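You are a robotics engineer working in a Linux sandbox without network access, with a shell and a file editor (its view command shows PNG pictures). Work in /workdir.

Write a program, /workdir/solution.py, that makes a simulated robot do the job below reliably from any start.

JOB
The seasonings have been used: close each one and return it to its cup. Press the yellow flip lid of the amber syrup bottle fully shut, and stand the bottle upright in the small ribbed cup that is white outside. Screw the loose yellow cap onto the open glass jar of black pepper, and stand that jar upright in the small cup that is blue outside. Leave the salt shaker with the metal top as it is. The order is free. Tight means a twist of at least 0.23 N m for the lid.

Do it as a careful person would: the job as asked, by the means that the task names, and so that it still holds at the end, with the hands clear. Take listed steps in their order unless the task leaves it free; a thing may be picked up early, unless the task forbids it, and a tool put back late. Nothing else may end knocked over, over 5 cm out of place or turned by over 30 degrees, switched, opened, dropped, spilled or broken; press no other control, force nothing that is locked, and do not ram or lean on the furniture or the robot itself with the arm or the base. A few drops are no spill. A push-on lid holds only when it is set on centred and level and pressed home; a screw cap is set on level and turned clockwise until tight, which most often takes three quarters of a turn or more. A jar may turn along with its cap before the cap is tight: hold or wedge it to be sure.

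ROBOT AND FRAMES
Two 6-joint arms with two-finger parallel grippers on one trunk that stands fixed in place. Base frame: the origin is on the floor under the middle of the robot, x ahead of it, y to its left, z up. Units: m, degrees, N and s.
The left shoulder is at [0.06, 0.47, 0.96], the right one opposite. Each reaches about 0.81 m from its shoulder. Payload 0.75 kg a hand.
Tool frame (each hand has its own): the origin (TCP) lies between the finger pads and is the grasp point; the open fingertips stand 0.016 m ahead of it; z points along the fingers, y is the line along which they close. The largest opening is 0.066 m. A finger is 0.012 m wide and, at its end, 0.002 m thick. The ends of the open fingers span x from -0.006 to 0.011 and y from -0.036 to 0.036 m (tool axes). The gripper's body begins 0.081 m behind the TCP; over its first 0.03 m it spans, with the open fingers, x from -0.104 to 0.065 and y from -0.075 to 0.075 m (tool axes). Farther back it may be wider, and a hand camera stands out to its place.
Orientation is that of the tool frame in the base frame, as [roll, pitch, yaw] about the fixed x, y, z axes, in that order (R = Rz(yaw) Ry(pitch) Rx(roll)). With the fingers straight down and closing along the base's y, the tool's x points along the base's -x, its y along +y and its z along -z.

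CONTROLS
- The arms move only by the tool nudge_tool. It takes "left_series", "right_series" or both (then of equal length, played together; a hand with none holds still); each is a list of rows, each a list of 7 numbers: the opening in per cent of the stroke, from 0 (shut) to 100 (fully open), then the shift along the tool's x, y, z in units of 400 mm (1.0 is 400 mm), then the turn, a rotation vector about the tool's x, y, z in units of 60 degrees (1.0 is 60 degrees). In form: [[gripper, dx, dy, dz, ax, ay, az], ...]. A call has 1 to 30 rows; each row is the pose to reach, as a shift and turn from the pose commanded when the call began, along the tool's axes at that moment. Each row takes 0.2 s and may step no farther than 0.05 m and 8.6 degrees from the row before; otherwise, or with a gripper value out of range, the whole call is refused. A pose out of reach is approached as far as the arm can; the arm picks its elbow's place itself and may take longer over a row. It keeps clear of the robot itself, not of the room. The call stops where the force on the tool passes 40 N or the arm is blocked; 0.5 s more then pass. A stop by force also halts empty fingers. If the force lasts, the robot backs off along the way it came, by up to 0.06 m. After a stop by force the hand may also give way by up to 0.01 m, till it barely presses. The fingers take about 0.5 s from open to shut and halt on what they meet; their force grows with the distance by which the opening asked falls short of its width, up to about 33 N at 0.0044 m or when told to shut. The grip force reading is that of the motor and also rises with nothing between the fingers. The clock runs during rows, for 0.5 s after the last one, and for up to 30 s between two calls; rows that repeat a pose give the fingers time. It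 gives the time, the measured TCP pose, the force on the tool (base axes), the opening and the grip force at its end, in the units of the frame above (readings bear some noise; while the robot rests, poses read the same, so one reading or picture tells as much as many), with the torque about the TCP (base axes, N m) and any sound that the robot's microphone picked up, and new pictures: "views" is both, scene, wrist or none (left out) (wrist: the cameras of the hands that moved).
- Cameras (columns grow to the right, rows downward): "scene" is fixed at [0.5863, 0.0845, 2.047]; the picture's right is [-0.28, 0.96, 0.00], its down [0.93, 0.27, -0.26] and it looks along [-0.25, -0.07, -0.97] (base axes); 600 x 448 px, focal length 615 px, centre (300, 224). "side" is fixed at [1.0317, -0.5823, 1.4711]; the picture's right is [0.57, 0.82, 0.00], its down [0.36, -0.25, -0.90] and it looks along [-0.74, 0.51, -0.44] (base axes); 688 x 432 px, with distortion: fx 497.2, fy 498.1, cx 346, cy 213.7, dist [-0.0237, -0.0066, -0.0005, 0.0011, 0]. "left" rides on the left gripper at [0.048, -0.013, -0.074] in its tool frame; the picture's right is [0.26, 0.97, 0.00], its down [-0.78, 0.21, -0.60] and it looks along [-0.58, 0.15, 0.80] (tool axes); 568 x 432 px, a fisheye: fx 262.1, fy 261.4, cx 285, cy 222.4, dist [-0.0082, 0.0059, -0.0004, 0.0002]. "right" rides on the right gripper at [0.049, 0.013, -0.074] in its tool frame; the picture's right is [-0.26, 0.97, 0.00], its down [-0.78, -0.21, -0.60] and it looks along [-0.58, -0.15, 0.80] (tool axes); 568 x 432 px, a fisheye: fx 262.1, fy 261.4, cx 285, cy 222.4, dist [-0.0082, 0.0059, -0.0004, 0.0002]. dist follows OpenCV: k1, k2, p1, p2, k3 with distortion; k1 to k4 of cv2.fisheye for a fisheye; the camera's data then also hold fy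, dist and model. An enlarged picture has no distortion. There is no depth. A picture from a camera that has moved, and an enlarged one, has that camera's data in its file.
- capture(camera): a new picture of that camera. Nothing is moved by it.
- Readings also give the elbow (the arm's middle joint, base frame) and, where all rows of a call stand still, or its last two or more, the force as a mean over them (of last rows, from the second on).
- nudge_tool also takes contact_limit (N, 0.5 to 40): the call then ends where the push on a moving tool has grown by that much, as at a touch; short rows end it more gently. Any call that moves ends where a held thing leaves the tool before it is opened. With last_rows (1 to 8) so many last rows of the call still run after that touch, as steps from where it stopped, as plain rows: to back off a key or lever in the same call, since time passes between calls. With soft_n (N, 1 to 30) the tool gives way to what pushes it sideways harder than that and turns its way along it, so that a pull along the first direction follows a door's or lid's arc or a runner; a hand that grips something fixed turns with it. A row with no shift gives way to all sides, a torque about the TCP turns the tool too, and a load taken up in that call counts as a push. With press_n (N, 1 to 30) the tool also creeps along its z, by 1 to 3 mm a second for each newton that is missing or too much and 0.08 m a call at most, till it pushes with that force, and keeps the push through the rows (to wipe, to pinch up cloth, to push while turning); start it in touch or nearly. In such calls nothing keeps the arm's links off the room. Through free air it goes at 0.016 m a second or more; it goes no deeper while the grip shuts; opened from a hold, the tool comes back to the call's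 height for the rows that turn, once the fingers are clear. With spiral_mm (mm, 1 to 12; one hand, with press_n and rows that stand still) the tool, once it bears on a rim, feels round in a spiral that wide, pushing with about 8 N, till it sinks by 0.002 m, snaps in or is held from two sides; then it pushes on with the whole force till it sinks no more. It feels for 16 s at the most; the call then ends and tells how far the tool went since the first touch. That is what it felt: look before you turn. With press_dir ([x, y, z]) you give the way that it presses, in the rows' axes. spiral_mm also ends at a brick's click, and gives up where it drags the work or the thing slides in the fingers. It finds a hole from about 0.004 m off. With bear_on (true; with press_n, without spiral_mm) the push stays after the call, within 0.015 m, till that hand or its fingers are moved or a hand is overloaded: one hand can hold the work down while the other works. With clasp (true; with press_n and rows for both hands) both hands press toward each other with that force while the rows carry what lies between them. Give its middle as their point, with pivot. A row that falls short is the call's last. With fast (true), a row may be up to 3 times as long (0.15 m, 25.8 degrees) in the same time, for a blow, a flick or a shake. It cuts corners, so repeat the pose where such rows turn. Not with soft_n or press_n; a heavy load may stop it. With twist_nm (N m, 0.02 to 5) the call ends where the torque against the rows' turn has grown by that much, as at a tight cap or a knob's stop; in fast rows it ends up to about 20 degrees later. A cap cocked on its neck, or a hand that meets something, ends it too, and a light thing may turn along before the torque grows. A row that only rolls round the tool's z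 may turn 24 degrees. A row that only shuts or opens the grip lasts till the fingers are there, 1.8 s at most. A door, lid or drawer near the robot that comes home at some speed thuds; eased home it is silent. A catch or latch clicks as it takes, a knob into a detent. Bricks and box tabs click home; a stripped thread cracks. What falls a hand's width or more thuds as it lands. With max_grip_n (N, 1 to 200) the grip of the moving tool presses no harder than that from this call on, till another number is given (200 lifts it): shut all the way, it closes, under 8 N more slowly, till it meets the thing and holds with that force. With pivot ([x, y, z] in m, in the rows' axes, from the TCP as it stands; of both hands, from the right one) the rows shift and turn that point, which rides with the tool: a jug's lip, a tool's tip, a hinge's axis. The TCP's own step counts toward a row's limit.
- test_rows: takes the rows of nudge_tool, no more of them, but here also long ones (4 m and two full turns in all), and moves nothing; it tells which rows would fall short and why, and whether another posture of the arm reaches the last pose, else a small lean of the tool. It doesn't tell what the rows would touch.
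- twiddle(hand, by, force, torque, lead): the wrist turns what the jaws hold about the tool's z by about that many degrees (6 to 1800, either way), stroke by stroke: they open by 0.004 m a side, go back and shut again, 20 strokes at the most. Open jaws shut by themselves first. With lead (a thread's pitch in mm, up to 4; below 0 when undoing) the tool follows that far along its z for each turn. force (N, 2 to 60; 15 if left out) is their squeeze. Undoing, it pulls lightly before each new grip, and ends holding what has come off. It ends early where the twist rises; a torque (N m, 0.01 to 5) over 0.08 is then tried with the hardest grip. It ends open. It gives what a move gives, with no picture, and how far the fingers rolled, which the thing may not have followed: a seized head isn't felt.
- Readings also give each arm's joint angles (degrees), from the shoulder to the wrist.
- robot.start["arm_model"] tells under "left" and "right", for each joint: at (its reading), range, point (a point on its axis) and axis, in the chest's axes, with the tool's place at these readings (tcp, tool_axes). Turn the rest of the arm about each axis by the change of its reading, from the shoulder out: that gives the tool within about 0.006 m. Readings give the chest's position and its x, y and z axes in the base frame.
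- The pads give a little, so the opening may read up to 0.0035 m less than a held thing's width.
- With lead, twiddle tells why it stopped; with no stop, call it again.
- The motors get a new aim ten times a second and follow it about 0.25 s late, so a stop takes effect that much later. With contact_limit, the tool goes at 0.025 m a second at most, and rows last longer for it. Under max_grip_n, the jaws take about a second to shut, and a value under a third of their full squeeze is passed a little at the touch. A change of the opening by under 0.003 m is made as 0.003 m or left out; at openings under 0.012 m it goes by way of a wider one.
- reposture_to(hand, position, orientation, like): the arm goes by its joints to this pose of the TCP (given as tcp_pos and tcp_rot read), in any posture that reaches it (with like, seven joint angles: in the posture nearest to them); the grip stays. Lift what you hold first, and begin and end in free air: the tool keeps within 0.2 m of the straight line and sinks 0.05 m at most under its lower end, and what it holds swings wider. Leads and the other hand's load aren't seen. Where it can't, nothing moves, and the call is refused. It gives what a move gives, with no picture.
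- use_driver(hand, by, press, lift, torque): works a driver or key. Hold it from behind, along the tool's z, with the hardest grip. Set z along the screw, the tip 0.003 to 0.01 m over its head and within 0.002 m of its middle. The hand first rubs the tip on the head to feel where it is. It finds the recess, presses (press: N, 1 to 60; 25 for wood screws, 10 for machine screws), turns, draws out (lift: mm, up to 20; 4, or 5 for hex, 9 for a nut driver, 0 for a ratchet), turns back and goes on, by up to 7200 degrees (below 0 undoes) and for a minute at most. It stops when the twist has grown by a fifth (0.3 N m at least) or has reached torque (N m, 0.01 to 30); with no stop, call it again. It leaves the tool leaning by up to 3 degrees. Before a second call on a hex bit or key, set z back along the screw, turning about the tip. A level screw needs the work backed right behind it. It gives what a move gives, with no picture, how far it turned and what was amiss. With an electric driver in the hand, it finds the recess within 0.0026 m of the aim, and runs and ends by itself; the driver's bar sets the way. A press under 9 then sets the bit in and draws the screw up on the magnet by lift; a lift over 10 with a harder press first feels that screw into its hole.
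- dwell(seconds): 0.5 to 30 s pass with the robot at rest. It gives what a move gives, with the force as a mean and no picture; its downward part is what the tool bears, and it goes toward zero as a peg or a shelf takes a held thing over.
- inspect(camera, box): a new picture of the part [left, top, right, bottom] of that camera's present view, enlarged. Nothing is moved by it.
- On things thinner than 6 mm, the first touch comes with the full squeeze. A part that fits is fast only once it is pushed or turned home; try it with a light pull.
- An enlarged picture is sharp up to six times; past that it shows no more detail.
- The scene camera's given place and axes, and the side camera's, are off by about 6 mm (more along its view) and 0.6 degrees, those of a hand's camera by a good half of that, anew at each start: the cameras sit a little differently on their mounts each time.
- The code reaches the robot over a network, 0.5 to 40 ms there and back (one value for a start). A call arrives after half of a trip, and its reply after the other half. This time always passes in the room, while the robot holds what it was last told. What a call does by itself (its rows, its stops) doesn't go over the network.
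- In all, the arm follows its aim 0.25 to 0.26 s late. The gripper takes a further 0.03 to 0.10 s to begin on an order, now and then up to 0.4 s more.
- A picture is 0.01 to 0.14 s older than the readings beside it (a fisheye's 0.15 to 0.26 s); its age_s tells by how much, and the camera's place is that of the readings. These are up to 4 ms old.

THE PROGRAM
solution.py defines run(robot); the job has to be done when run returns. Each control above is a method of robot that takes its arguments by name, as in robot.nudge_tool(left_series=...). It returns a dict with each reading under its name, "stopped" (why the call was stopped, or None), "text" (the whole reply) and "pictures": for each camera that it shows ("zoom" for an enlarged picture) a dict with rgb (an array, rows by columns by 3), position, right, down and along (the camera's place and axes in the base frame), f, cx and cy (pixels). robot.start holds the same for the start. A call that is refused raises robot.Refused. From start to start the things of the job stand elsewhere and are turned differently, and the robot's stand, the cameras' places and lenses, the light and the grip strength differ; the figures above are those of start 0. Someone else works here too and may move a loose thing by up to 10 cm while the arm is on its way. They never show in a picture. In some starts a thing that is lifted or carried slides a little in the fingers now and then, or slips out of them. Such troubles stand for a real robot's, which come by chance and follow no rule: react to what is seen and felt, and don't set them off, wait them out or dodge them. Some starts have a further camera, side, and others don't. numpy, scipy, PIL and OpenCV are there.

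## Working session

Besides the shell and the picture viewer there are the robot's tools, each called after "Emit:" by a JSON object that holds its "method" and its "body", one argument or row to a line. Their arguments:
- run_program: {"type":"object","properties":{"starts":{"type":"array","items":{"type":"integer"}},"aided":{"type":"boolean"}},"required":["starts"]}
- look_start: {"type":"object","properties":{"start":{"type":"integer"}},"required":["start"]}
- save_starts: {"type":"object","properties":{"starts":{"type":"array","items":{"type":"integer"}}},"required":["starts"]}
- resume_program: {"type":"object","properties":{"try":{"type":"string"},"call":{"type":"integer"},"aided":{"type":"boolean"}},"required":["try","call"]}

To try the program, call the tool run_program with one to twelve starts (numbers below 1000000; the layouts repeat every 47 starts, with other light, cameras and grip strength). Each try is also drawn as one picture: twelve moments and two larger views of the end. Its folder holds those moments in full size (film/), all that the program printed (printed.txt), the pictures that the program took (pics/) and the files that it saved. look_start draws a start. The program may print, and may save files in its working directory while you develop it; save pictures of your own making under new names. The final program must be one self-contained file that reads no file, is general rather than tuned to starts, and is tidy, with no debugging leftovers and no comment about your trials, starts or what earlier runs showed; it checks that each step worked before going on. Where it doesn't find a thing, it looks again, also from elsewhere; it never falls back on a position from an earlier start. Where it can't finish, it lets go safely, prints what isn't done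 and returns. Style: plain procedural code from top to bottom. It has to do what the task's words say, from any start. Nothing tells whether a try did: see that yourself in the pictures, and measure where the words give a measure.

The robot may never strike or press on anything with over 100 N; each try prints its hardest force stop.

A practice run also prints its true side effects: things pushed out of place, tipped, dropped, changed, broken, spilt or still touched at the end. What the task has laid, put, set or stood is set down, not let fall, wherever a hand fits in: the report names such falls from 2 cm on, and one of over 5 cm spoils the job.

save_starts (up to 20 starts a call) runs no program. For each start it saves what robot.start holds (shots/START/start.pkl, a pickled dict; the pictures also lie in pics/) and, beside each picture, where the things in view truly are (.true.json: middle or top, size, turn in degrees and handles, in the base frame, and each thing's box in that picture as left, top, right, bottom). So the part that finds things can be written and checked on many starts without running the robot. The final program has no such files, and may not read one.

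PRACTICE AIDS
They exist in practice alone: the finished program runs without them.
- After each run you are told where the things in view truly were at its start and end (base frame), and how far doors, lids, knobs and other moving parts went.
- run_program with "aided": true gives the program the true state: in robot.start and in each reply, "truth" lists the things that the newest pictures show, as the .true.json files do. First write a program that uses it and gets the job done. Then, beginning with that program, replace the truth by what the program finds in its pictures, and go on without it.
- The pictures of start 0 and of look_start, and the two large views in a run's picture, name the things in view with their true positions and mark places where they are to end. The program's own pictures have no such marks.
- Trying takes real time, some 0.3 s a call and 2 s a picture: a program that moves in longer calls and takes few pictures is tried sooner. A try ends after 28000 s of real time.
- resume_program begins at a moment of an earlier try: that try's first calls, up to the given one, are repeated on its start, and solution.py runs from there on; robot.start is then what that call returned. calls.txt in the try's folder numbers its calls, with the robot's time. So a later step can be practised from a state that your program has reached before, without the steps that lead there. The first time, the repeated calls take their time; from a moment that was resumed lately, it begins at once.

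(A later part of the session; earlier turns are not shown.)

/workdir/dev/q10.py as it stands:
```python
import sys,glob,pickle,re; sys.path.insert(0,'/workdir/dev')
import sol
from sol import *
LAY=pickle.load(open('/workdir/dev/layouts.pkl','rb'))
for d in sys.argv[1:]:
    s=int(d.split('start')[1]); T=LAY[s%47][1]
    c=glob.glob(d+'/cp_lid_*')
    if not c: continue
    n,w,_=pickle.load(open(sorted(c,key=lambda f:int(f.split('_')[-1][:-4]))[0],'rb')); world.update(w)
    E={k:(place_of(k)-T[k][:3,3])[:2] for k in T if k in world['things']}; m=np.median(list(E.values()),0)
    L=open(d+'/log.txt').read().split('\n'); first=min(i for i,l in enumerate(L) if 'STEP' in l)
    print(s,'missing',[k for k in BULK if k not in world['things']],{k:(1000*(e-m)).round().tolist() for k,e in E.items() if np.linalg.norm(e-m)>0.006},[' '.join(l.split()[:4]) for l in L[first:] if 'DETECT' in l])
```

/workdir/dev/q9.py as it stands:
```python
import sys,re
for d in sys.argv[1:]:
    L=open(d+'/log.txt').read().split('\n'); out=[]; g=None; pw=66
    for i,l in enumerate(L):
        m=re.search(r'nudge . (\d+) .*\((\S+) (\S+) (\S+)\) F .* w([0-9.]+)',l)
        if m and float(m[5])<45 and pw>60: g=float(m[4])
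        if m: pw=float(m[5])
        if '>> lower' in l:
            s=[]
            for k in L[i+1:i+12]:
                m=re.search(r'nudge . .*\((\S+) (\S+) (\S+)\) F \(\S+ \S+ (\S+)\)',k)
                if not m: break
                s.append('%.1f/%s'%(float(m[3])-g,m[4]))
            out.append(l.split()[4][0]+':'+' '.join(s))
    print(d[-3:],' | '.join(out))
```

```bash
cd /workdir; ls; ls runs | tail -20; wc -l src/*.py; cat dev/pr.sh; cat dev/build.sh
```

```text
dev
o_000_left.jpg
o_000_right.jpg
o_005_scene.jpg
o_007_left.jpg
o_009_left.jpg
o_011_left.jpg
o_015_right.jpg
o_017_right.jpg
o_019_right.jpg
pics
runs
shots
solution.py
src
start0
035_start122
035_start123
035_start126
035_start127
036_start111
036_start128
036_start129
036_start130
036_start131
036_start132
036_start133
036_start136
036_start137
036_start138
036_start139
036_start140
037_start111
037_start130
037_start131
037_start137
  297 src/a_model.py
  441 src/b_vision.py
  295 src/c_motion.py
  136 src/d_task.py
   81 src/e_lid.py
  351 src/f_carry.py
  144 src/g_cap.py
   76 src/h_run.py
 1821 total
#!/bin/bash
cd /workdir; date
for d in runs/$1_*; do p=$(cat $d/printed.txt | tr '\n' ';' | cut -c1-400); [ -n "$p" ] && echo "== $d: $p"; done
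python dev/q10.py runs/$1_* | grep -v "missing \[\] {} \[\]" | cut -c1-300; grep -c look_on runs/$1_*/log.txt | grep -v ':0'; python dev/q9.py runs/$1_*
#!/bin/bash
cd /workdir; cat src/[a-z]_*.py > dev/sol.py
```

```bash
cd /workdir; cat src/a_model.py src/b_vision.py
```

```text
"""Shut the syrup bottle, cap the pepper jar, and stand each in its cup.

One Kalman filter holds the poses of the things together with the errors of the arms and cameras;
it is fed with the outlines of the things in every picture. The arms are steered in the true poses
that the filter gives, and every step is checked in a picture or by feel before the next begins.
"""
import cv2
import numpy as np
from scipy.ndimage import maximum_filter1d
from scipy.spatial.transform import Rotation

DEG = np.pi / 180
UP = np.array([0.0, 0.0, 1.0])
SIDE = {'left': 1, 'right': -1}
OTHER = {'left': 'right', 'right': 'left'}
COUNTER = 0.915
STROKE = 0.066

world = {}


# ---------------------------------------------------------------- geometry

def turn(axis, angle):
    """Rotation about the x, y or z axis (0, 1, 2)."""
    matrix = np.eye(3)
    i, j = (axis + 1) % 3, (axis + 2) % 3
    matrix[i, i] = matrix[j, j] = np.cos(angle)
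    matrix[j, i] = np.sin(angle)
    matrix[i, j] = -matrix[j, i]
    return matrix


def frame(position=(0, 0, 0), rotation=None):
    pose = np.eye(4)
    pose[:3, 3] = position
    if rotation is not None:
        pose[:3, :3] = rotation
    return pose


def twist(vector):
    """The pose given by a shift and a rotation vector."""
    return frame(vector[:3], cv2.Rodrigues(np.array(vector[3:], float))[0])


def untwist(pose):
    return np.r_[pose[:3, 3], Rotation.from_matrix(pose[:3, :3]).as_rotvec()]


def inverse(pose):
    return frame(-pose[:3, :3].T @ pose[:3, 3], pose[:3, :3].T)


def apply(pose, points):
    return np.asarray(points) @ pose[:3, :3].T + pose[:3, 3]


def shifted(pose, shift):
    return frame(pose[:3, 3] + shift, pose[:3, :3])


def unit(vectors):
    return vectors / (np.linalg.norm(vectors, axis=-1, keepdims=True) + 1e-12)


def apart(one, other):
    """The level distance between two places."""
    return np.hypot(one[0] - other[0], one[1] - other[1])


def wrap(angle):
    return (angle + np.pi) % (2 * np.pi) - np.pi


def ramp(value, zero, one):
    return np.clip((value - zero) / (one - zero), 0, 1)


# ---------------------------------------------------------------- shapes

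def rings(*sections, centre=(0, 0)):
    """Points of a convex solid from sections (height, radius[, other radius, squareness]) in mm."""
    angle = np.arange(40) * np.pi / 20
    round_ = np.c_[np.cos(angle), np.sin(angle)]
    points = []
    for height, radius, *rest in sections:
        other, squareness = rest or (radius, 2)
        flat = np.sign(round_) * abs(round_) ** (2 / squareness) * (radius, other) + centre
        points.append(np.c_[flat, np.full(len(flat), height)])
    return np.vstack(points) / 1000


def finger(sign, opening, sections):
    """Points of a finger piece in the tool's frame from sections (z, x from, x to, y from, y to) in mm."""
    corners = np.array([(x, sign * y, z) for z, *span in sections for x in span[:2] for y in span[2:]]) / 1000
    return corners + (0, sign * opening / 2, 0)


FINGER = ((16.8, -1.7, 8.2, 0.1, 1.6), (-30, -17.1, 18.5, 3.9, 3.9), (-30, -14, 17.5, 22.4, 22.4))
FINGER_ROOT = ((-22, -17, 22, 2, 22), (-36, -25, 32, 0, 32), (-62, -27, 28, 0, 42))
CUP = [rings((0, 41.4), (3, 42.8), (38, 44), (43, 44.8), (45, 44.5), (46, 43)), rings((44.8, 40.8))]
HINGE = np.array([0, 0.019, 0.167])
RIM, SEAT, CUP_FLOOR = 0.1, 0.089, 0.008
YELLOW_TOP = {'bottle': 0.163, 'jar': 0.098}
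CUP_OF = {'bottle': 'white cup', 'jar': 'blue cup'}

# The convex parts of each thing; a single ring is the inner edge of a mouth.
PARTS = {
    'bottle': [rings((0, 32, 19, 2.6), (5, 36, 23, 2.6), (100, 36, 23, 2.6), (109, 34, 22, 2.6), (152, 15.3)),
               rings((153, 19), (165, 19))],
    'lid': [rings((0, 19), (8, 19), (9.5, 17.5), centre=(0, -19.5))],
    'blue cup': CUP,
    'cap': [rings((0, 19.2), (16, 19.1), (17.8, 17.9))],
    'jar': [rings((0.5, 19.3), (3, 21), (70, 21), (78, 18)), rings((80, 17), (99.7, 17))],
    'white cup': CUP,
    'shaker': [rings((0, 19), (4, 21), (62, 17.5), (76, 16.3), (84, 11), (88, 3))],
}

# Points of each thing that show a colour, with the shares of that colour that count for nothing and in full.
LOOKS = {
    'bottle': [('amber', rings((10, 24, 13, 2), (95, 24, 13, 2), (125, 14))[::8], 0.35, 0.75)],
    'lid': [('amber', rings((5, 11), centre=(0, -19.5))[::4], 0.25, 0.6)],
    'blue cup': [('blue', rings((30, 44))[::2], 0.05, 0.22)],
    'cap': [('yellow', rings((14, 15))[::4], 0.2, 0.55)],
    'jar': [('dark', rings((62, 10), (68, 6))[::5], 0.25, 0.7)],
    'white cup': [('pale', rings((30, 43))[::2], 0.5, 0.8)],
    'shaker': [('white', rings((15, 10), (35, 9))[::5], 0.4, 0.8), ('dark', rings((78, 4), (76, 9))[::5], 0.0, 0.2)],
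}
# The score from which a thing counts as seen, and how far its outline may be off its model (mm).
CONVINCING = {'bottle': 0.4, 'lid': 0.35, 'cap': 0.5, 'blue cup': 0.45, 'white cup': 0.4, 'jar': 0.28, 'shaker': 0.28}
ROUGHNESS = {'bottle': 0.8, 'lid': 0.5, 'cap': 0.25, 'blue cup': 0.4, 'white cup': 0.4, 'jar': 0.7, 'shaker': 1.0}
# Things of clear glass, whose outline is vague from afar.
CLEAR = ('jar', 'shaker')


# ---------------------------------------------------------------- arms

SIGNS = {hand: np.array([-side, 1, 1, -side, 1, -side]) for hand, side in SIDE.items()}
UPPER_ARM = np.array([0.06, 0, 0.3])
FOREARM, WRIST = 0.3, 0.2
LIMITS = np.array([[-170, -100, 16, -170, -101, -172], [170, 67, 174, 170, 122, 172]]) * DEG


def shoulder(hand):
    return np.array([0.06, 0.47 * SIDE[hand], 0.96])


def forward(hand, joints):
    """The tool's pose at these six joint angles."""
    waist = turn(2, joints[0])
    forearm = waist @ turn(1, joints[1] + joints[2])
    tool = forearm @ turn(2, joints[3]) @ turn(1, joints[4]) @ turn(2, joints[5])
    wrist = shoulder(hand) + waist @ turn(1, joints[1]) @ UPPER_ARM + FOREARM * forearm[:, 2]
    return frame(wrist + WRIST * tool[:, 2], tool)


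def backward(hand, pose, near=np.zeros(6)):
    """The joint angles for a tool pose, with the wrist nearest to the given ones; None out of reach."""
    wrist = pose[:3, 3] - WRIST * pose[:3, 2] - shoulder(hand)
    upper, offset = np.linalg.norm(UPPER_ARM), np.arctan2(UPPER_ARM[0], UPPER_ARM[2])
    cosine = (wrist @ wrist - upper ** 2 - FOREARM ** 2) / (2 * upper * FOREARM)
    if abs(cosine) > 1:
        return None
    elbow = np.arccos(cosine)
    lean = np.arctan2(np.hypot(*wrist[:2]), wrist[2]) - np.arctan2(FOREARM * np.sin(elbow), upper + FOREARM * cosine)
    waist = np.arctan2(wrist[1], wrist[0])
    rest = (turn(2, waist) @ turn(1, lean + elbow)).T @ pose[:3, :3]
    roll = near[3] + wrap(2 * (np.arctan2(rest[1, 2], rest[0, 2]) - near[3])) / 2
    rest = turn(2, -roll) @ rest
    spin = near[5] + wrap(np.arctan2(rest[1, 0], rest[1, 1]) - near[5])
    return np.array([waist, lean - offset, elbow + offset, roll, np.arctan2(rest[0, 2], rest[2, 2]), spin])


def read_pose(reading, hand):
    return frame(reading[hand + '_tcp_pos'], Rotation.from_euler('xyz', reading[hand + '_tcp_rot'], degrees=True).as_matrix())


def read_joints(reading, hand):
    return np.delete(reading[hand + '_joint angles'], 2) * DEG * SIGNS[hand]


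def hand_balls():
    """Balls (x, y, z, radius, share of the opening in y) that cover a hand, in its tool frame."""
    finger = [(0, 3, 11, 6), (0, 6, 0, 10), (0, 9, -14, 15), (-9, 14, -34, 19), (12, 14, -34, 19), (0, 22, -56, 27)]
    body = [(0, -52, -80, 27), (0, -18, -80, 27), (0, 18, -80, 27), (0, 52, -80, 27), (48, -8, -76, 18), (48, 8, -76, 18),
            (-82, 0, -110, 30), (-45, 0, -112, 24), (-12, 0, -115, 36), (-8, 0, -155, 38), (0, 0, -200, 40)]
    balls = [(x, sign * y, z, r, sign * 500) for x, y, z, r in finger for sign in (1, -1)]
    return np.array(balls + [(*ball, 0) for ball in body]) / 1000


HAND_BALLS = hand_balls()


def arm_balls(hand, joints, opening):
    """Centres and radii of balls that cover the hand and its arm at these true joint angles."""
    centres = apply(forward(hand, joints), HAND_BALLS[:, :3] + np.outer(HAND_BALLS[:, 4] * opening, (0, 1, 0)))
    elbow = shoulder(hand) + turn(2, joints[0]) @ turn(1, joints[1]) @ UPPER_ARM
    links = np.r_[np.linspace(centres[-1], elbow, 7)[1:], np.linspace(elbow, shoulder(hand), 5)[1:]]
    return apply(foot(hand), np.r_[centres, links]), np.r_[HAND_BALLS[:, 3], np.full(len(links), 0.042)]


# ---------------------------------------------------------------- the filter's state

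def spread(metres, degrees):
    return np.r_[np.broadcast_to(metres, 3), np.broadcast_to(degrees, 3) * DEG]


# Blocks of six numbers each: the errors of cameras and arms, and the poses of the things.
ERRORS = {
    'scene': spread((0.007, 0.007, 0.014), 0.8), 'shot': spread(0.0006, 0.12),
    'left': spread(0.003, 0.35), 'left joints': np.array([1.5, 1.2, 1.2, 3.5, 2.5, 3.5]) * DEG, 'left foot': spread(0.007, 0.1),
    'right': spread(0.003, 0.35), 'right joints': np.array([1.5, 1.2, 1.2, 3.5, 2.5, 3.5]) * DEG, 'right foot': spread(0.007, 0.1),
}
BLOCK = {name: slice(6 * i, 6 * i + 6) for i, name in enumerate([*ERRORS, *PARTS])}


def begin(robot):
    start = robot.start
    world.update(robot=robot, reading=start, things={}, mount={}, done=set(), lost=set(), edge=0.26,
                 x=np.zeros(6 * len(BLOCK)), P=np.eye(6 * len(BLOCK)),
                 grip={hand: 100 for hand in SIDE}, slack={hand: -LAG for hand in SIDE})
    for name, sigma in ERRORS.items():
        reset_block(name, sigma)
    for hand in SIDE:
        world['mount'][hand] = inverse(read_pose(start, hand)) @ camera_frame(start['pictures'][hand])


def reset_block(name, sigma):
    block = BLOCK[name]
    world['x'][block] = 0
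    world['P'][block, :] = 0
    world['P'][:, block] = 0
    world['P'][block, block] = np.diag(np.square(sigma) + 1e-12)


def loosen(name, sigma):
    world['P'][BLOCK[name], BLOCK[name]] += np.diag(np.square(sigma))


def constrain(residual, sigma):
    """Update the filter with the knowledge that a function of its state is zero, give or take sigma."""
    x, covariance = world['x'], world['P']
    error = residual(x)
    rows = np.array([residual(x + 1e-6 * axis) - error for axis in np.eye(len(x))]).T / 1e-6
    gain = covariance @ rows.T @ np.linalg.inv(rows @ covariance @ rows.T + np.diag(np.square(sigma)))
    world['x'], world['P'] = x - gain @ error, covariance - gain @ rows @ covariance


def put_thing(name, pose, sigma, parent=None):
    """Enter a thing at a pose: in the room, or relative to the hand or thing that carries it."""
    world['things'][name] = {'base': pose, 'parent': parent}
    reset_block(name, sigma)


def width_of(hand):
    return world['reading'][hand + '_gripper_width']


def arm_state(hand):
    return read_pose(world['reading'], hand), read_joints(world['reading'], hand), width_of(hand)


def foot(hand, x=None):
    """How an arm as a whole stands off its drawn place."""
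    x = world['x'] if x is None else x
    return frame(shoulder(hand)) @ twist(x[BLOCK[hand + ' foot']]) @ frame(-shoulder(hand))


def pose_of(name, x=None, arms=None):
    """The true pose of a thing or of a hand's tool."""
    x = world['x'] if x is None else x
    if name in SIDE:
        pose, joints, _ = arms[name] if arms else arm_state(name)
        return foot(name, x) @ forward(name, joints + x[BLOCK[name + ' joints']]) @ inverse(forward(name, joints)) @ pose
    thing = world['things'][name]
    pose = thing['base'] @ twist(x[BLOCK[name]])
    return pose_of(thing['parent'], x, arms) @ pose if thing['parent'] else pose


def place_of(name):
    return pose_of(name)[:3, 3]


def lean_of(name):
    return np.arccos(min(pose_of(name)[2, 2], 1))


def lineage(name):
    """The thing and all that carry it."""
    parent = world['things'][name]['parent'] if name in world['things'] else None
    return [name] + (lineage(parent) if parent else [])


def riders(name):
    """The thing or hand's load and all that it carries."""
    return [other for other in world['things'] if name in lineage(other)]


# ---------------------------------------------------------------- pictures

def camera_frame(picture):
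    axes = np.c_[picture['right'], picture['down'], picture['along']]
    return frame(picture['position'], Rotation.from_matrix(axes).as_matrix())


def camera_pose(view, x):
    name = view['camera']
    given = pose_of(name, x, view['arms']) @ twist(x[BLOCK['shot']]) @ world['mount'][name] if name in SIDE else view['frame']
    return given @ twist(x[BLOCK[name]])


def pixels(view, points):
    """Where points given in the camera's axes fall in the picture."""
    k = view.get('dist')
    if view.get('model') == 'fisheye':
        off = np.hypot(points[..., 0], points[..., 1]) + 1e-9
        angle = np.arctan2(off, points[..., 2])
        square = np.minimum(angle * angle, 3)
        scale = angle * (1 + square * (k[0] + square * (k[1] + square * (k[2] + square * k[3])))) / off
        u, v = points[..., 0] * scale, points[..., 1] * scale
    else:
        depth = np.maximum(points[..., 2], 1e-3)
        u, v = points[..., 0] / depth, points[..., 1] / depth
        if k is not None:
            square = np.minimum(u * u + v * v, 2)
            scale = 1 + square * (k[0] + square * (k[1] + square * k[4]))
            u, v = (u * scale + 2 * k[2] * u * v + k[3] * (square + 2 * u * u),
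                    v * scale + 2 * k[3] * u * v + k[2] * (square + 2 * v * v))
    return np.stack([view['cx'] + view['f'] * u, view['cy'] + view.get('fy', view['f']) * v], -1)


def make_view(camera, picture):
    """A picture with its edges, its colours and the arms' state when it was taken."""
    view = dict(picture, camera=camera, frame=camera_frame(picture), arms={hand: arm_state(hand) for hand in SIDE})
    if camera in SIDE and picture.get('model') == 'fisheye':
        view['arms'][camera] = (view['frame'] @ inverse(world['mount'][camera]), *view['arms'][camera][1:])
    image = cv2.GaussianBlur(picture['rgb'].astype(np.float32) / 255, (0, 0), 0.7)
    grey = image[::4, ::4].reshape(-1, 3)
    grey = grey[grey.min(1) >= 0.75 * grey.max(1)]
    white = np.median(grey[grey.sum(1) >= np.percentile(grey.sum(1), 75)], axis=0) + 1e-3
    image = np.clip(image / white * 0.85, 0, 1).astype(np.float32)
    lab = cv2.cvtColor(image, cv2.COLOR_RGB2Lab) * np.float32([0.8, 1.2, 1.2])
    view['slopes'] = cv2.Sobel(lab, cv2.CV_32F, 1, 0) / 8, cv2.Sobel(lab, cv2.CV_32F, 0, 1) / 8
    xx, xy, yy = (np.einsum('ijk,ijk->ij', view['slopes'][a], view['slopes'][b]) for a, b in ((0, 0), (0, 1), (1, 1)))
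    strength = np.sqrt(np.hypot(xx - yy, 2 * xy))
    strength = strength ** 2 / (strength ** 2 + 1.0 ** 2)
    direction = np.arctan2(2 * xy, xx - yy)
    layers = [strength * ramp(np.cos(direction - k * np.pi / 8), 0.6, 0.95) for k in range(16)]
    view['edges'] = np.stack([cv2.GaussianBlur(layer.astype(np.float32), (0, 0), 0.8) for layer in layers])
    hue, saturation, value = cv2.split(cv2.cvtColor(image, cv2.COLOR_RGB2HSV))
    strong = ramp(saturation, 0.2, 0.45) * ramp(value, 0.15, 0.3) * ramp(hue, 75, 65)
< truncated lines 353-475 >
...e in PARTS:
        return solid_marks(view, solids_of(view, x, name))
    pose = relative(view, x, name)
    marks = solid_marks(view, [apply(pose, finger(sign, view['arms'][name][2], FINGER)) for sign in (1, -1)], 160)
    keep = apply(inverse(pose), marks[0])[:, 2] > -0.008
    return [column[keep] for column in marks]


def pixel_slopes(view, points):
    """How points move in the picture as they shift and turn in the camera's axes: N x 2 x 6."""
    here = pixels(view, points)
    steps = [points + 1e-6 * axis for axis in np.eye(3)] + [points + 1e-6 * np.cross(axis, points) for axis in np.eye(3)]
    return np.stack([(pixels(view, step) - here) / 1e-6 for step in steps], 2)


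def match(view, looks, pose, marks, depth, slopes, steps):
    """For each step along the slopes: how well the picture shows the marks there, and the share that is in sight."""
    points, normals, _ = marks
    distances = np.linalg.norm(points, axis=1)
    moves = (np.float32(steps) @ np.float32(slopes.reshape(-1, steps.shape[1]).T)).reshape(len(steps), -1, 2)
    moved = np.float32(pixels(view, points)) + moves
    seen = (sample(depth, moved) > distances) & (points[:, 2] > 0.1 * distances)
    layer = np.rint(np.arctan2(normals[:, 1], normals[:, 0]) * 16 / np.pi).astype(int) % 16
    score = (sample(view['edges'], moved, layer) * seen).sum(1) / np.maximum(seen.sum(1), 0.4 * len(points))
    for colour, probes, low, high in looks:
        probes = apply(pose, probes)
        moved = np.float32(pixels(view, probes)) + moves.mean(1, keepdims=True)
        free = sample(depth, moved) > np.linalg.norm(probes, axis=1)
        score = score * ramp(((sample(view[colour], moved) * free).sum(1) + (low + high) / 2) / (free.sum(1) + 1), low, high)
    return score, seen.mean(1)


def search(view, name, x, covariance, coloured=True):
    """Seek a thing as far off as the filter allows: its score, its share in sight, and the filter with it found."""
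    marks = marks_of(view, x, name)
    depth = hiding(view, x, name)
    if len(marks[0]) < 12 or unit(marks[0])[:, 2].mean() < 0.35:
        return 0, 0, x, covariance
    change = sensitivity(view, x, name)
    values, vectors = np.linalg.eigh(covariance)
    root = vectors * np.sqrt(np.maximum(values, 0))
    slopes = pixel_slopes(view, marks[0])
    across = np.einsum('na,nak->nk', marks[1], slopes) @ change @ root / np.sqrt(len(slopes))
    sizes, modes = np.linalg.svd(across, full_matrices=False)[1:]
    modes = root @ modes[:4].T
    slopes = slopes @ change @ modes
    looks, pose = LOOKS[name] if coloured else (), relative(view, x, name)
    in_sight = match(view, looks, pose, marks, depth, slopes, np.zeros((1, 4)))[1][0]
    if in_sight < 0.25:
        return 0, in_sight, x, covariance
    centre, spans = np.zeros(4), np.minimum(3.5 * sizes[:4], 80)
    for limits in ((40, 40, 1, 0), (5, 5, 5, 2), (2, 2, 2, 2)):
        counts = np.minimum(np.ceil(spans / 1.0 - 0.3), limits).astype(int)
        pitch = spans / np.maximum(counts, 1) * (counts > 0)
        steps = centre + np.stack(np.meshgrid(*[np.arange(-n, n + 1) for n in counts]), -1).reshape(-1, 4) * pitch / sizes[:4]
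        scores, shares = match(view, looks, pose, marks, depth, slopes, steps)
        best = np.argmax(scores * np.exp(-0.012 * np.sum(steps ** 2, 1)))
        centre = steps[best]
        spans = np.where(counts > 0, pitch * np.where(counts > 2, 2.0, 1.0), spans)
    known = sizes[:4] ** 2 / (sizes[:4] ** 2 + 0.7 ** 2)
    return scores[best], min(in_sight, shares[best]), x + modes @ centre, covariance - modes * known @ modes.T


def edge_offsets(view, places, normals):
    """The strength of edges across the outline at small offsets from it, peaks only."""
    offsets = np.arange(-4, 4.01, 0.25)
    probe = np.float32(places[:, None] + offsets[:, None] * normals[:, None])
    u, v = (cv2.remap(slope, probe[..., 0], probe[..., 1], cv2.INTER_CUBIC) for slope in view['slopes'])
    nu, nv = normals[:, 0, None, None], normals[:, 1, None, None]
    strength = np.maximum(np.linalg.norm(u * nu + v * nv, axis=2) - np.linalg.norm(u * nv - v * nu, axis=2), 0)
    strength[:, 1:-1] *= (strength[:, 1:-1] >= strength[:, :-2]) & (strength[:, 1:-1] > strength[:, 2:])
    strength[:, [0, -1]] = 0
    return offsets, strength ** 2 / (strength ** 2 + 1.5 ** 2) * strength ** 0.3


def refine(view, names, x):
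    """Update the filter with the outlines of these things, beginning at the state x."""
    changes = {name: sensitivity(view, x, name) for name in names}
    depths = {name: hiding(view, x, name) for name in names}
    for width in (1.8, 1.3, 1.0, 0.8, 0.8):
        information, pull = np.zeros_like(world['P']), np.zeros_like(x)
        for name in names:
            points, normals, _ = marks_of(view, x, name)
            places, distances = pixels(view, points), np.linalg.norm(points, axis=1)
            scale = view['f'] / distances.mean() / 1000
            offsets, strength = edge_offsets(view, places, normals)
            strength *= np.exp(-0.5 * (offsets / (width * max(1, 0.5 * scale))) ** 2) * (sample(depths[name], places) > distances)[:, None]
            total = strength.sum(1)
            blur = np.hypot(3 if name in CLEAR and view['camera'] == 'scene' else 0.4, ROUGHNESS.get(name, 0.1) * scale)
            weights = np.diag(total / (total + 0.3) * 24 / len(points) / (1.5 * blur) ** 2)
            angles = np.arctan2(normals[:, 1], normals[:, 0])
            shared = blur * np.c_[0.8 * np.ones(len(points)), 0.5 * normals, 0.7 * np.cos(2 * angles), 0.7 * np.sin(2 * angles)]
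            weighted = weights @ shared
            weights -= weighted @ np.linalg.solve(np.eye(5) + shared.T @ weighted, weighted.T)
            rows = np.einsum('na,nak->nk', normals, pixel_slopes(view, points)) @ changes[name]
            information += rows.T @ weights @ rows
            pull += rows.T @ weights @ ((strength @ offsets) / (total + 1e-9))
        covariance = np.linalg.solve(np.eye(len(x)) + world['P'] @ information, world['P'])
        x = world['x'] + covariance @ (pull + information @ (x - world['x']))
    world['x'], world['P'] = x, (covariance + covariance.T) / 2


def scan(view, name, solids, depth, spot, span, *looks):
    """The best score and pose of solids that stand on the bare counter near a spot."""
    to_camera = inverse(camera_pose(view, world['x']))
    middle = apply(to_camera @ spot, solids[0].mean(0))
    if unit(middle)[2] < 0.45 or not 0.09 < np.linalg.norm(middle) < 0.003 * view['f'] or sample(view['rim'], pixels(view, middle)):
        return 0, spot
    marks = solid_marks(view, [apply(to_camera @ spot, points) for points in solids], 36)
    slopes = pixel_slopes(view, marks[0])[:, :, :3] @ to_camera[:3, :2]
    counts = np.minimum(np.ceil(span * np.linalg.norm(slopes.mean(0), axis=0) / 1.3), 12).astype(int)
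    steps = np.stack(np.meshgrid(*[np.linspace(-span, span, 2 * n + 1) for n in counts]), -1).reshape(-1, 2)
    ground = ('white', rings((0, 1000 * BULK[name][0][0] + 10))[::3], 0.15, 0.35)
    scores, shares = match(view, [*LOOKS[name], *looks, ground], to_camera @ spot, marks, depth, slopes, steps)
    scores *= ramp(shares, 0.3, 0.7)
    return scores.max(), shifted(spot, (*steps[scores.argmax()], 0))


def candidates(view, name, around):
    """The likeliest poses of a thing on the counter, all over it or around a place."""
    depth = hiding(view, world['x'], name)
    spots = [frame((x, y, COUNTER)) for x in np.arange(0.26, 0.75, 0.04) for y in np.arange(-0.68, 0.7, 0.04)
             if around is None or np.hypot(x - around[0], y - around[1]) < 0.15]
    shapes = [[points @ turn(2, yaw) for points in PARTS[name]] for yaw in np.arange(3 if name == 'bottle' else 1) * 60 * DEG]
    hits = sorted((scan(view, name, solids, depth, spot, 0.02) for spot in spots for solids in shapes), key=lambda hit: -hit[0])
    taken = [(place_of(other)[:2], 0.75 * (BULK[name][0][0] + BULK[other][0][0])) for other in world['things']
             if other in BULK and name not in lineage(other) and other not in view['missed']]
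    poses = []
    for score, pose in hits:
        if score > 0.4 * CONVINCING[name] and len(poses) < 2 and all(np.linalg.norm(pose[:2, 3] - place) > gap for place, gap in taken):
            taken.append((pose[:2, 3], 0.03))
            if name == 'bottle':
                turned = [pose @ frame(rotation=turn(2, yaw)) for yaw in np.arange(18) * 10 * DEG]
                pose = max((scan(view, name, PARTS[name], depth, spot, 0.008) for spot in turned), key=lambda hit: hit[0])[1]
            poses.append(pose)
    return poses


def heel_of(name):
    """The point of its bottom edge on which a fallen thing rests."""
    return np.array([0, PARTS[name][0][:, 1].min(), 0])


def fallen_candidates(view, name):
    """The likeliest poses of a closed thing that has fallen: lying on the counter, or standing or leaning in its cup."""
    heel, top, depth = heel_of(name), YELLOW_TOP[name] * UP, hiding(view, world['x'], name)
    grid = np.stack(np.meshgrid(np.arange(world['edge'], 0.74, 0.004), np.arange(-0.7, 0.7, 0.004), COUNTER - heel[1]), -1)[:, :, 0]
    points = apply(inverse(camera_pose(view, world['x'])), grid)
    places = pixels(view, points)
    shown = cv2.blur(sample(view['yellow'], places) * (sample(depth, places) > np.linalg.norm(points, axis=2)), (5, 5))
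    peaks = (shown > 0.4) & (shown == cv2.dilate(shown, np.ones((9, 9))))
    spots = [frame(point) @ frame(rotation=turn(2, yaw) @ turn(0, 90 * DEG)) @ frame(-top)
             for point in grid[peaks][np.argsort(-shown[peaks])[:12]] for yaw in np.arange(45) * 8 * DEG]
    if CUP_OF[name] in world['things']:
        floor = place_of(CUP_OF[name]) + CUP_FLOOR * UP
        for yaw in np.arange(24) * 15 * DEG:
            spots.append(frame(floor, turn(2, yaw)))
            spots += [frame(floor, turn(2, yaw)) @ frame((0, 0.038 * np.tan(lean) - 0.041, 0), turn(0, lean)) @ frame(-heel)
                      for lean in np.array([18, 30, 42, 54]) * DEG]
    solids = PARTS[name] + [PARTS['cap'][0] + SEAT * UP] * (name == 'jar')
    yellow = ('yellow', rings((0, 10))[::4] * (1, 1, 0) + top, 0.3, 0.7)
    hits = sorted((scan(view, name, solids, depth, spot, 0.016, yellow) for spot in spots), key=lambda hit: -hit[0])
    return [pose for score, pose in hits[:3] if score > 0.4 * CONVINCING[name]]


def lid_pose(opening, facing=0):
    return frame(rotation=turn(2, facing)) @ frame(HINGE, turn(0, -opening))


def vote(name, score, share):
    """How far a match speaks for or against a pose."""
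    return (score - CONVINCING[name] - 0.05) * ramp(share, 0.45, 0.85)


def find_lid(views, *expected):
    """Enter the lid on the side of the bottle and at the opening that these pictures bear out best."""
    poses = [*expected] + [lid_pose(opening, facing) for facing in (0, np.pi) for opening in np.arange(0, 151, 10) * DEG]
    votes = 0.2 * (np.arange(len(poses)) < len(expected))
    for view in views:
        world['things'].pop('lid', None)
        reset_block('lid', spread(0.0002, (2, 0.1, 0.1)))
        x, covariance = search(take_up(view), 'bottle', world['x'], world['P'])[2:]
        for index, pose in enumerate(poses):
            world['things']['lid'] = {'base': pose, 'parent': 'bottle'}
            votes[index] += vote('lid', *search(view, 'lid', x, covariance)[:2])
    put_thing('lid', poses[votes.argmax()], spread(0.0002, (4, 0.1, 0.1)), 'bottle')


def seat_cap():
    put_thing('cap', frame(SEAT * UP), spread((0.0005, 0.0005, 0.002), 1), 'jar')
    world['done'].add('cap on')


def stand(name, pose, doubt=0.008):
    """Enter a thing as resting at about this pose, with what sits on it."""
    upward = pose[2, :3] ** 2
    put_thing(name, pose, spread(0.0002 + doubt * (1 - upward), 0.1 + 1000 * doubt * upward * (1, 1, name == 'bottle')))
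    if name == 'jar' and 'cap on' in world['done'] and 'cap' not in world['things']:
        seat_cap()
    if name == 'bottle' and 'lid' in world['done'] and 'lid' not in world['things']:
        put_thing('lid', lid_pose(0), spread(0.0002, 0.1), 'bottle')


def detect(views, name, around=None):
    """Seek a thing in these pictures and enter it where they agree that it is; tell whether they do."""
    before = dict(world['things']), world['x'].copy(), world['P'].copy()
    best = 0.06, None, None
    fallen = name in world['lost'] and (name == 'bottle' or name == 'jar' and 'cap on' in world['done'])
    for pose in [pose for view in views for pose in candidates(view, name, around) + (fallen_candidates(view, name) if fallen else [])]:
        stand(name, pose)
        votes = [sum(vote(part, *search(view, part, world['x'], world['P'])[:2]) for part in riders(name) if part != 'lid')
                 for view in views]
        if sum(votes) > best[0]:
            best = sum(votes), views[np.argmax(votes)], pose
    world['things'], world['x'], world['P'] = before
    _, view, pose = best
    if view is None:
        return False
    stand(name, pose)
    x = search(view, 'cap' if 'cap' in riders(name) else name, world['x'], world['P'])[2]
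    loosen(name, spread(0.1 * (pose[2, :3] ** 2 < 0.01), 0))
    refine(view, [part for part in riders(name) if part != 'lid'], x)
    return True


def telling(name):
    """Whether a known thing's colour shows from wherever it is seen; that of a cup or of a held jar does not."""
    return name in ('bottle', 'lid', 'cap') or name in CLEAR and not world['things'][name]['parent']


def track(view, names):
    """Seek the things one after the other; give the scores of those found, those missed, and the state."""
    x, covariance, found, missed = world['x'], world['P'], {}, []
    for name in names:
        score, share, *filtered = search(view, name, x, covariance, coloured=telling(name))
        if score > CONVINCING.get(name, 0.5):
            found[name] = score * share
            x, covariance = filtered
        elif share > 0.6:
            missed.append(name)
    return found, missed, x


def take_up(view):
    """Make ready to match things in this picture."""
    reset_block('shot', ERRORS['shot'])
    view['robot'] = robot_depth(view, world['x'])
    return view


def observe(view):
    """Update the filter with the known things in a picture; a scene picture that misses most of them tells nothing."""
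    take_up(view)
    names, tries = [name for name in PARTS if name in world['things']], []
    for first in range(max(len(names), 1)):
        tries.append(track(view, [view['camera']] * (view['camera'] in SIDE) + names[first:] + names[:first]))
        if not tries[-1][1]:
            break
    view['found'], view['missed'], x = max(tries, key=lambda result: sum(result[0].values()))
    if view['camera'] == 'scene' and len(view['missed']) >= len(view['found']):
        view['found'], view['missed'], x = {}, [], world['x']
    refine(view, list(view['found']), x)
    view['robot'] = robot_depth(view, world['x'])
    return view
```

```bash
cd /workdir; sed -n 295,300p src/a_model.py; sed -n 1,135p src/b_vision.py
```

```text
def riders(name):
    """The thing or hand's load and all that it carries."""
    return [other for other in world['things'] if name in lineage(other)]


# ---------------------------------------------------------------- pictures

def camera_frame(picture):
    axes = np.c_[picture['right'], picture['down'], picture['along']]
    return frame(picture['position'], Rotation.from_matrix(axes).as_matrix())


def camera_pose(view, x):
    name = view['camera']
    given = pose_of(name, x, view['arms']) @ twist(x[BLOCK['shot']]) @ world['mount'][name] if name in SIDE else view['frame']
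    return given @ twist(x[BLOCK[name]])


def pixels(view, points):
    """Where points given in the camera's axes fall in the picture."""
    k = view.get('dist')
    if view.get('model') == 'fisheye':
        off = np.hypot(points[..., 0], points[..., 1]) + 1e-9
        angle = np.arctan2(off, points[..., 2])
        square = np.minimum(angle * angle, 3)
        scale = angle * (1 + square * (k[0] + square * (k[1] + square * (k[2] + square * k[3])))) / off
        u, v = points[..., 0] * scale, points[..., 1] * scale
    else:
        depth = np.maximum(points[..., 2], 1e-3)
        u, v = points[..., 0] / depth, points[..., 1] / depth
        if k is not None:
            square = np.minimum(u * u + v * v, 2)
            scale = 1 + square * (k[0] + square * (k[1] + square * k[4]))
            u, v = (u * scale + 2 * k[2] * u * v + k[3] * (square + 2 * u * u),
                    v * scale + 2 * k[3] * u * v + k[2] * (square + 2 * v * v))
    return np.stack([view['cx'] + view['f'] * u, view['cy'] + view.get('fy', view['f']) * v], -1)


def make_view(camera, picture):
    """A picture with its edges, its colours and the arms' state when it was taken."""
    view = dict(picture, camera=camera, frame=camera_frame(picture), arms={hand: arm_state(hand) for hand in SIDE})
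    if camera in SIDE and picture.get('model') == 'fisheye':
        view['arms'][camera] = (view['frame'] @ inverse(world['mount'][camera]), *view['arms'][camera][1:])
    image = cv2.GaussianBlur(picture['rgb'].astype(np.float32) / 255, (0, 0), 0.7)
    grey = image[::4, ::4].reshape(-1, 3)
    grey = grey[grey.min(1) >= 0.75 * grey.max(1)]
    white = np.median(grey[grey.sum(1) >= np.percentile(grey.sum(1), 75)], axis=0) + 1e-3
    image = np.clip(image / white * 0.85, 0, 1).astype(np.float32)
    lab = cv2.cvtColor(image, cv2.COLOR_RGB2Lab) * np.float32([0.8, 1.2, 1.2])
    view['slopes'] = cv2.Sobel(lab, cv2.CV_32F, 1, 0) / 8, cv2.Sobel(lab, cv2.CV_32F, 0, 1) / 8
    xx, xy, yy = (np.einsum('ijk,ijk->ij', view['slopes'][a], view['slopes'][b]) for a, b in ((0, 0), (0, 1), (1, 1)))
    strength = np.sqrt(np.hypot(xx - yy, 2 * xy))
    strength = strength ** 2 / (strength ** 2 + 1.0 ** 2)
    direction = np.arctan2(2 * xy, xx - yy)
    layers = [strength * ramp(np.cos(direction - k * np.pi / 8), 0.6, 0.95) for k in range(16)]
    view['edges'] = np.stack([cv2.GaussianBlur(layer.astype(np.float32), (0, 0), 0.8) for layer in layers])
    hue, saturation, value = cv2.split(cv2.cvtColor(image, cv2.COLOR_RGB2HSV))
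    strong = ramp(saturation, 0.2, 0.45) * ramp(value, 0.15, 0.3) * ramp(hue, 75, 65)
    view['amber'], view['yellow'] = strong * ramp(hue, 18, 26), strong * ramp(hue, 35, 41)
    view['blue'] = cv2.dilate(ramp(abs(hue - 222), 35, 22) * ramp(saturation, 0.1, 0.28) * ramp(value, 0.1, 0.2), np.ones((3, 3)))
    view['dark'] = ramp(value, 0.6, 0.35) * (1 - view['blue'] * ramp(saturation, 0.3, 0.5))
    view['pale'] = ramp(value, 0.15, 0.3) * ramp(saturation, 0.35, 0.2) * (1 - view['blue'])
    view['white'] = view['pale'] * ramp(value, 0.3, 0.5)
    view['rim'] = np.ones(value.shape, bool)
    rows, columns = np.indices(value.shape)
    inner = (slice(3, -3), slice(3, -3))
    view['rim'][inner] = (np.hypot(columns - view['cx'], rows - view['cy']) > 1.1 * view['f'])[inner] & (view.get('model') == 'fisheye')
    return view


def sample(image, places, *layer):
    column = np.clip(np.rint(places[..., 0]).astype(np.int32), 0, image.shape[-1] - 1)
    row = np.clip(np.rint(places[..., 1]).astype(np.int32), 0, image.shape[-2] - 1)
    return image[(*layer, row, column)]


def outline(view, points, count=None):
    """Points spread along the outline of a convex solid that is given in the camera's axes."""
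    axis = unit(points.mean(0))
    across = unit(np.cross(axis, (0.6, 0.8, 0.01)))
    flat = points @ np.c_[across, np.cross(axis, across)] / np.maximum(points @ axis, 1e-3)[:, None]
    hull = cv2.convexHull(np.float32(flat * 1000), returnPoints=False)[:, 0]
    hull = np.r_[hull, hull[0]]
    length = np.r_[0, np.cumsum(np.linalg.norm(np.diff(flat[hull], axis=0), axis=1))]
    count = count or int(np.clip(length[-1] * view['f'] / 3, 24, 120))
    stops = (np.arange(count) + 0.5) * length[-1] / count
    return np.stack([np.interp(stops, length, points[hull, i]) for i in range(3)], 1)


def normals_of(places):
    along = unit(np.roll(places, -1, 0) - np.roll(places, 1, 0))
    normals = np.c_[along[:, 1], -along[:, 0]]
    return normals * np.sign(np.sum(normals * (places - places.mean(0))))


def cover(view, depth, points, margin):
    """Enter a solid, given in the camera's axes, into a map of the nearest distances."""
    if unit(points)[:, 2].max() > 0.3 and unit(points.mean(0))[2] > 0:
        mask = np.zeros(depth.shape, np.uint8)
        border = np.int32(np.clip(np.rint(pixels(view, outline(view, points, 60))), -9999, 9999))
        cv2.fillPoly(mask, [border], 1)
        cv2.polylines(mask, [border], True, 1, margin)
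        np.minimum(depth, np.linalg.norm(points.mean(0)) - 0.01, out=depth, where=mask > 0)


def robot_depth(view, x):
    """How far from the camera the robot hides what lies behind it, pixel by pixel."""
    depth = np.where(view['rim'], 0, 9).astype(np.float32)
    to_camera = inverse(camera_pose(view, x))
    for hand, (_, joints, opening) in view['arms'].items():
        tool = to_camera @ pose_of(hand, x, view['arms'])
        for sign in (1, -1):
            for sections in (FINGER, FINGER_ROOT):
                cover(view, depth, apply(tool, finger(sign, opening, sections)), 7)
        if hand != view['camera']:
            centres, radii = arm_balls(hand, joints + x[BLOCK[hand + ' joints']], opening)
            centres = apply(to_camera, centres)
            for centre, place, radius in list(zip(centres, pixels(view, centres), radii))[10:]:
                distance = np.linalg.norm(centre)
                if centre[2] > 0.3 * distance:
                    mask = cv2.circle(np.zeros(depth.shape, np.uint8), np.int32(place), int(view['f'] * radius / distance + 3), 1, -1)
                    np.minimum(depth, distance - radius, out=depth, where=mask > 0)
    return depth


def hiding(view, x, name):
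    """The nearest distances of all that may hide this thing, or this hand's fingers."""
    depth = np.where(view['rim'], 0, 9).astype(np.float32) if name in SIDE else view['robot'].copy()
    for other in world['things']:
        if other != name:
            for points in solids_of(view, x, other)[:1 if name == 'cap' and other in lineage(name) else None]:
                cover(view, depth, points, 3)
    return depth


# ---------------------------------------------------------------- matching outlines

def relative(view, x, name):
```

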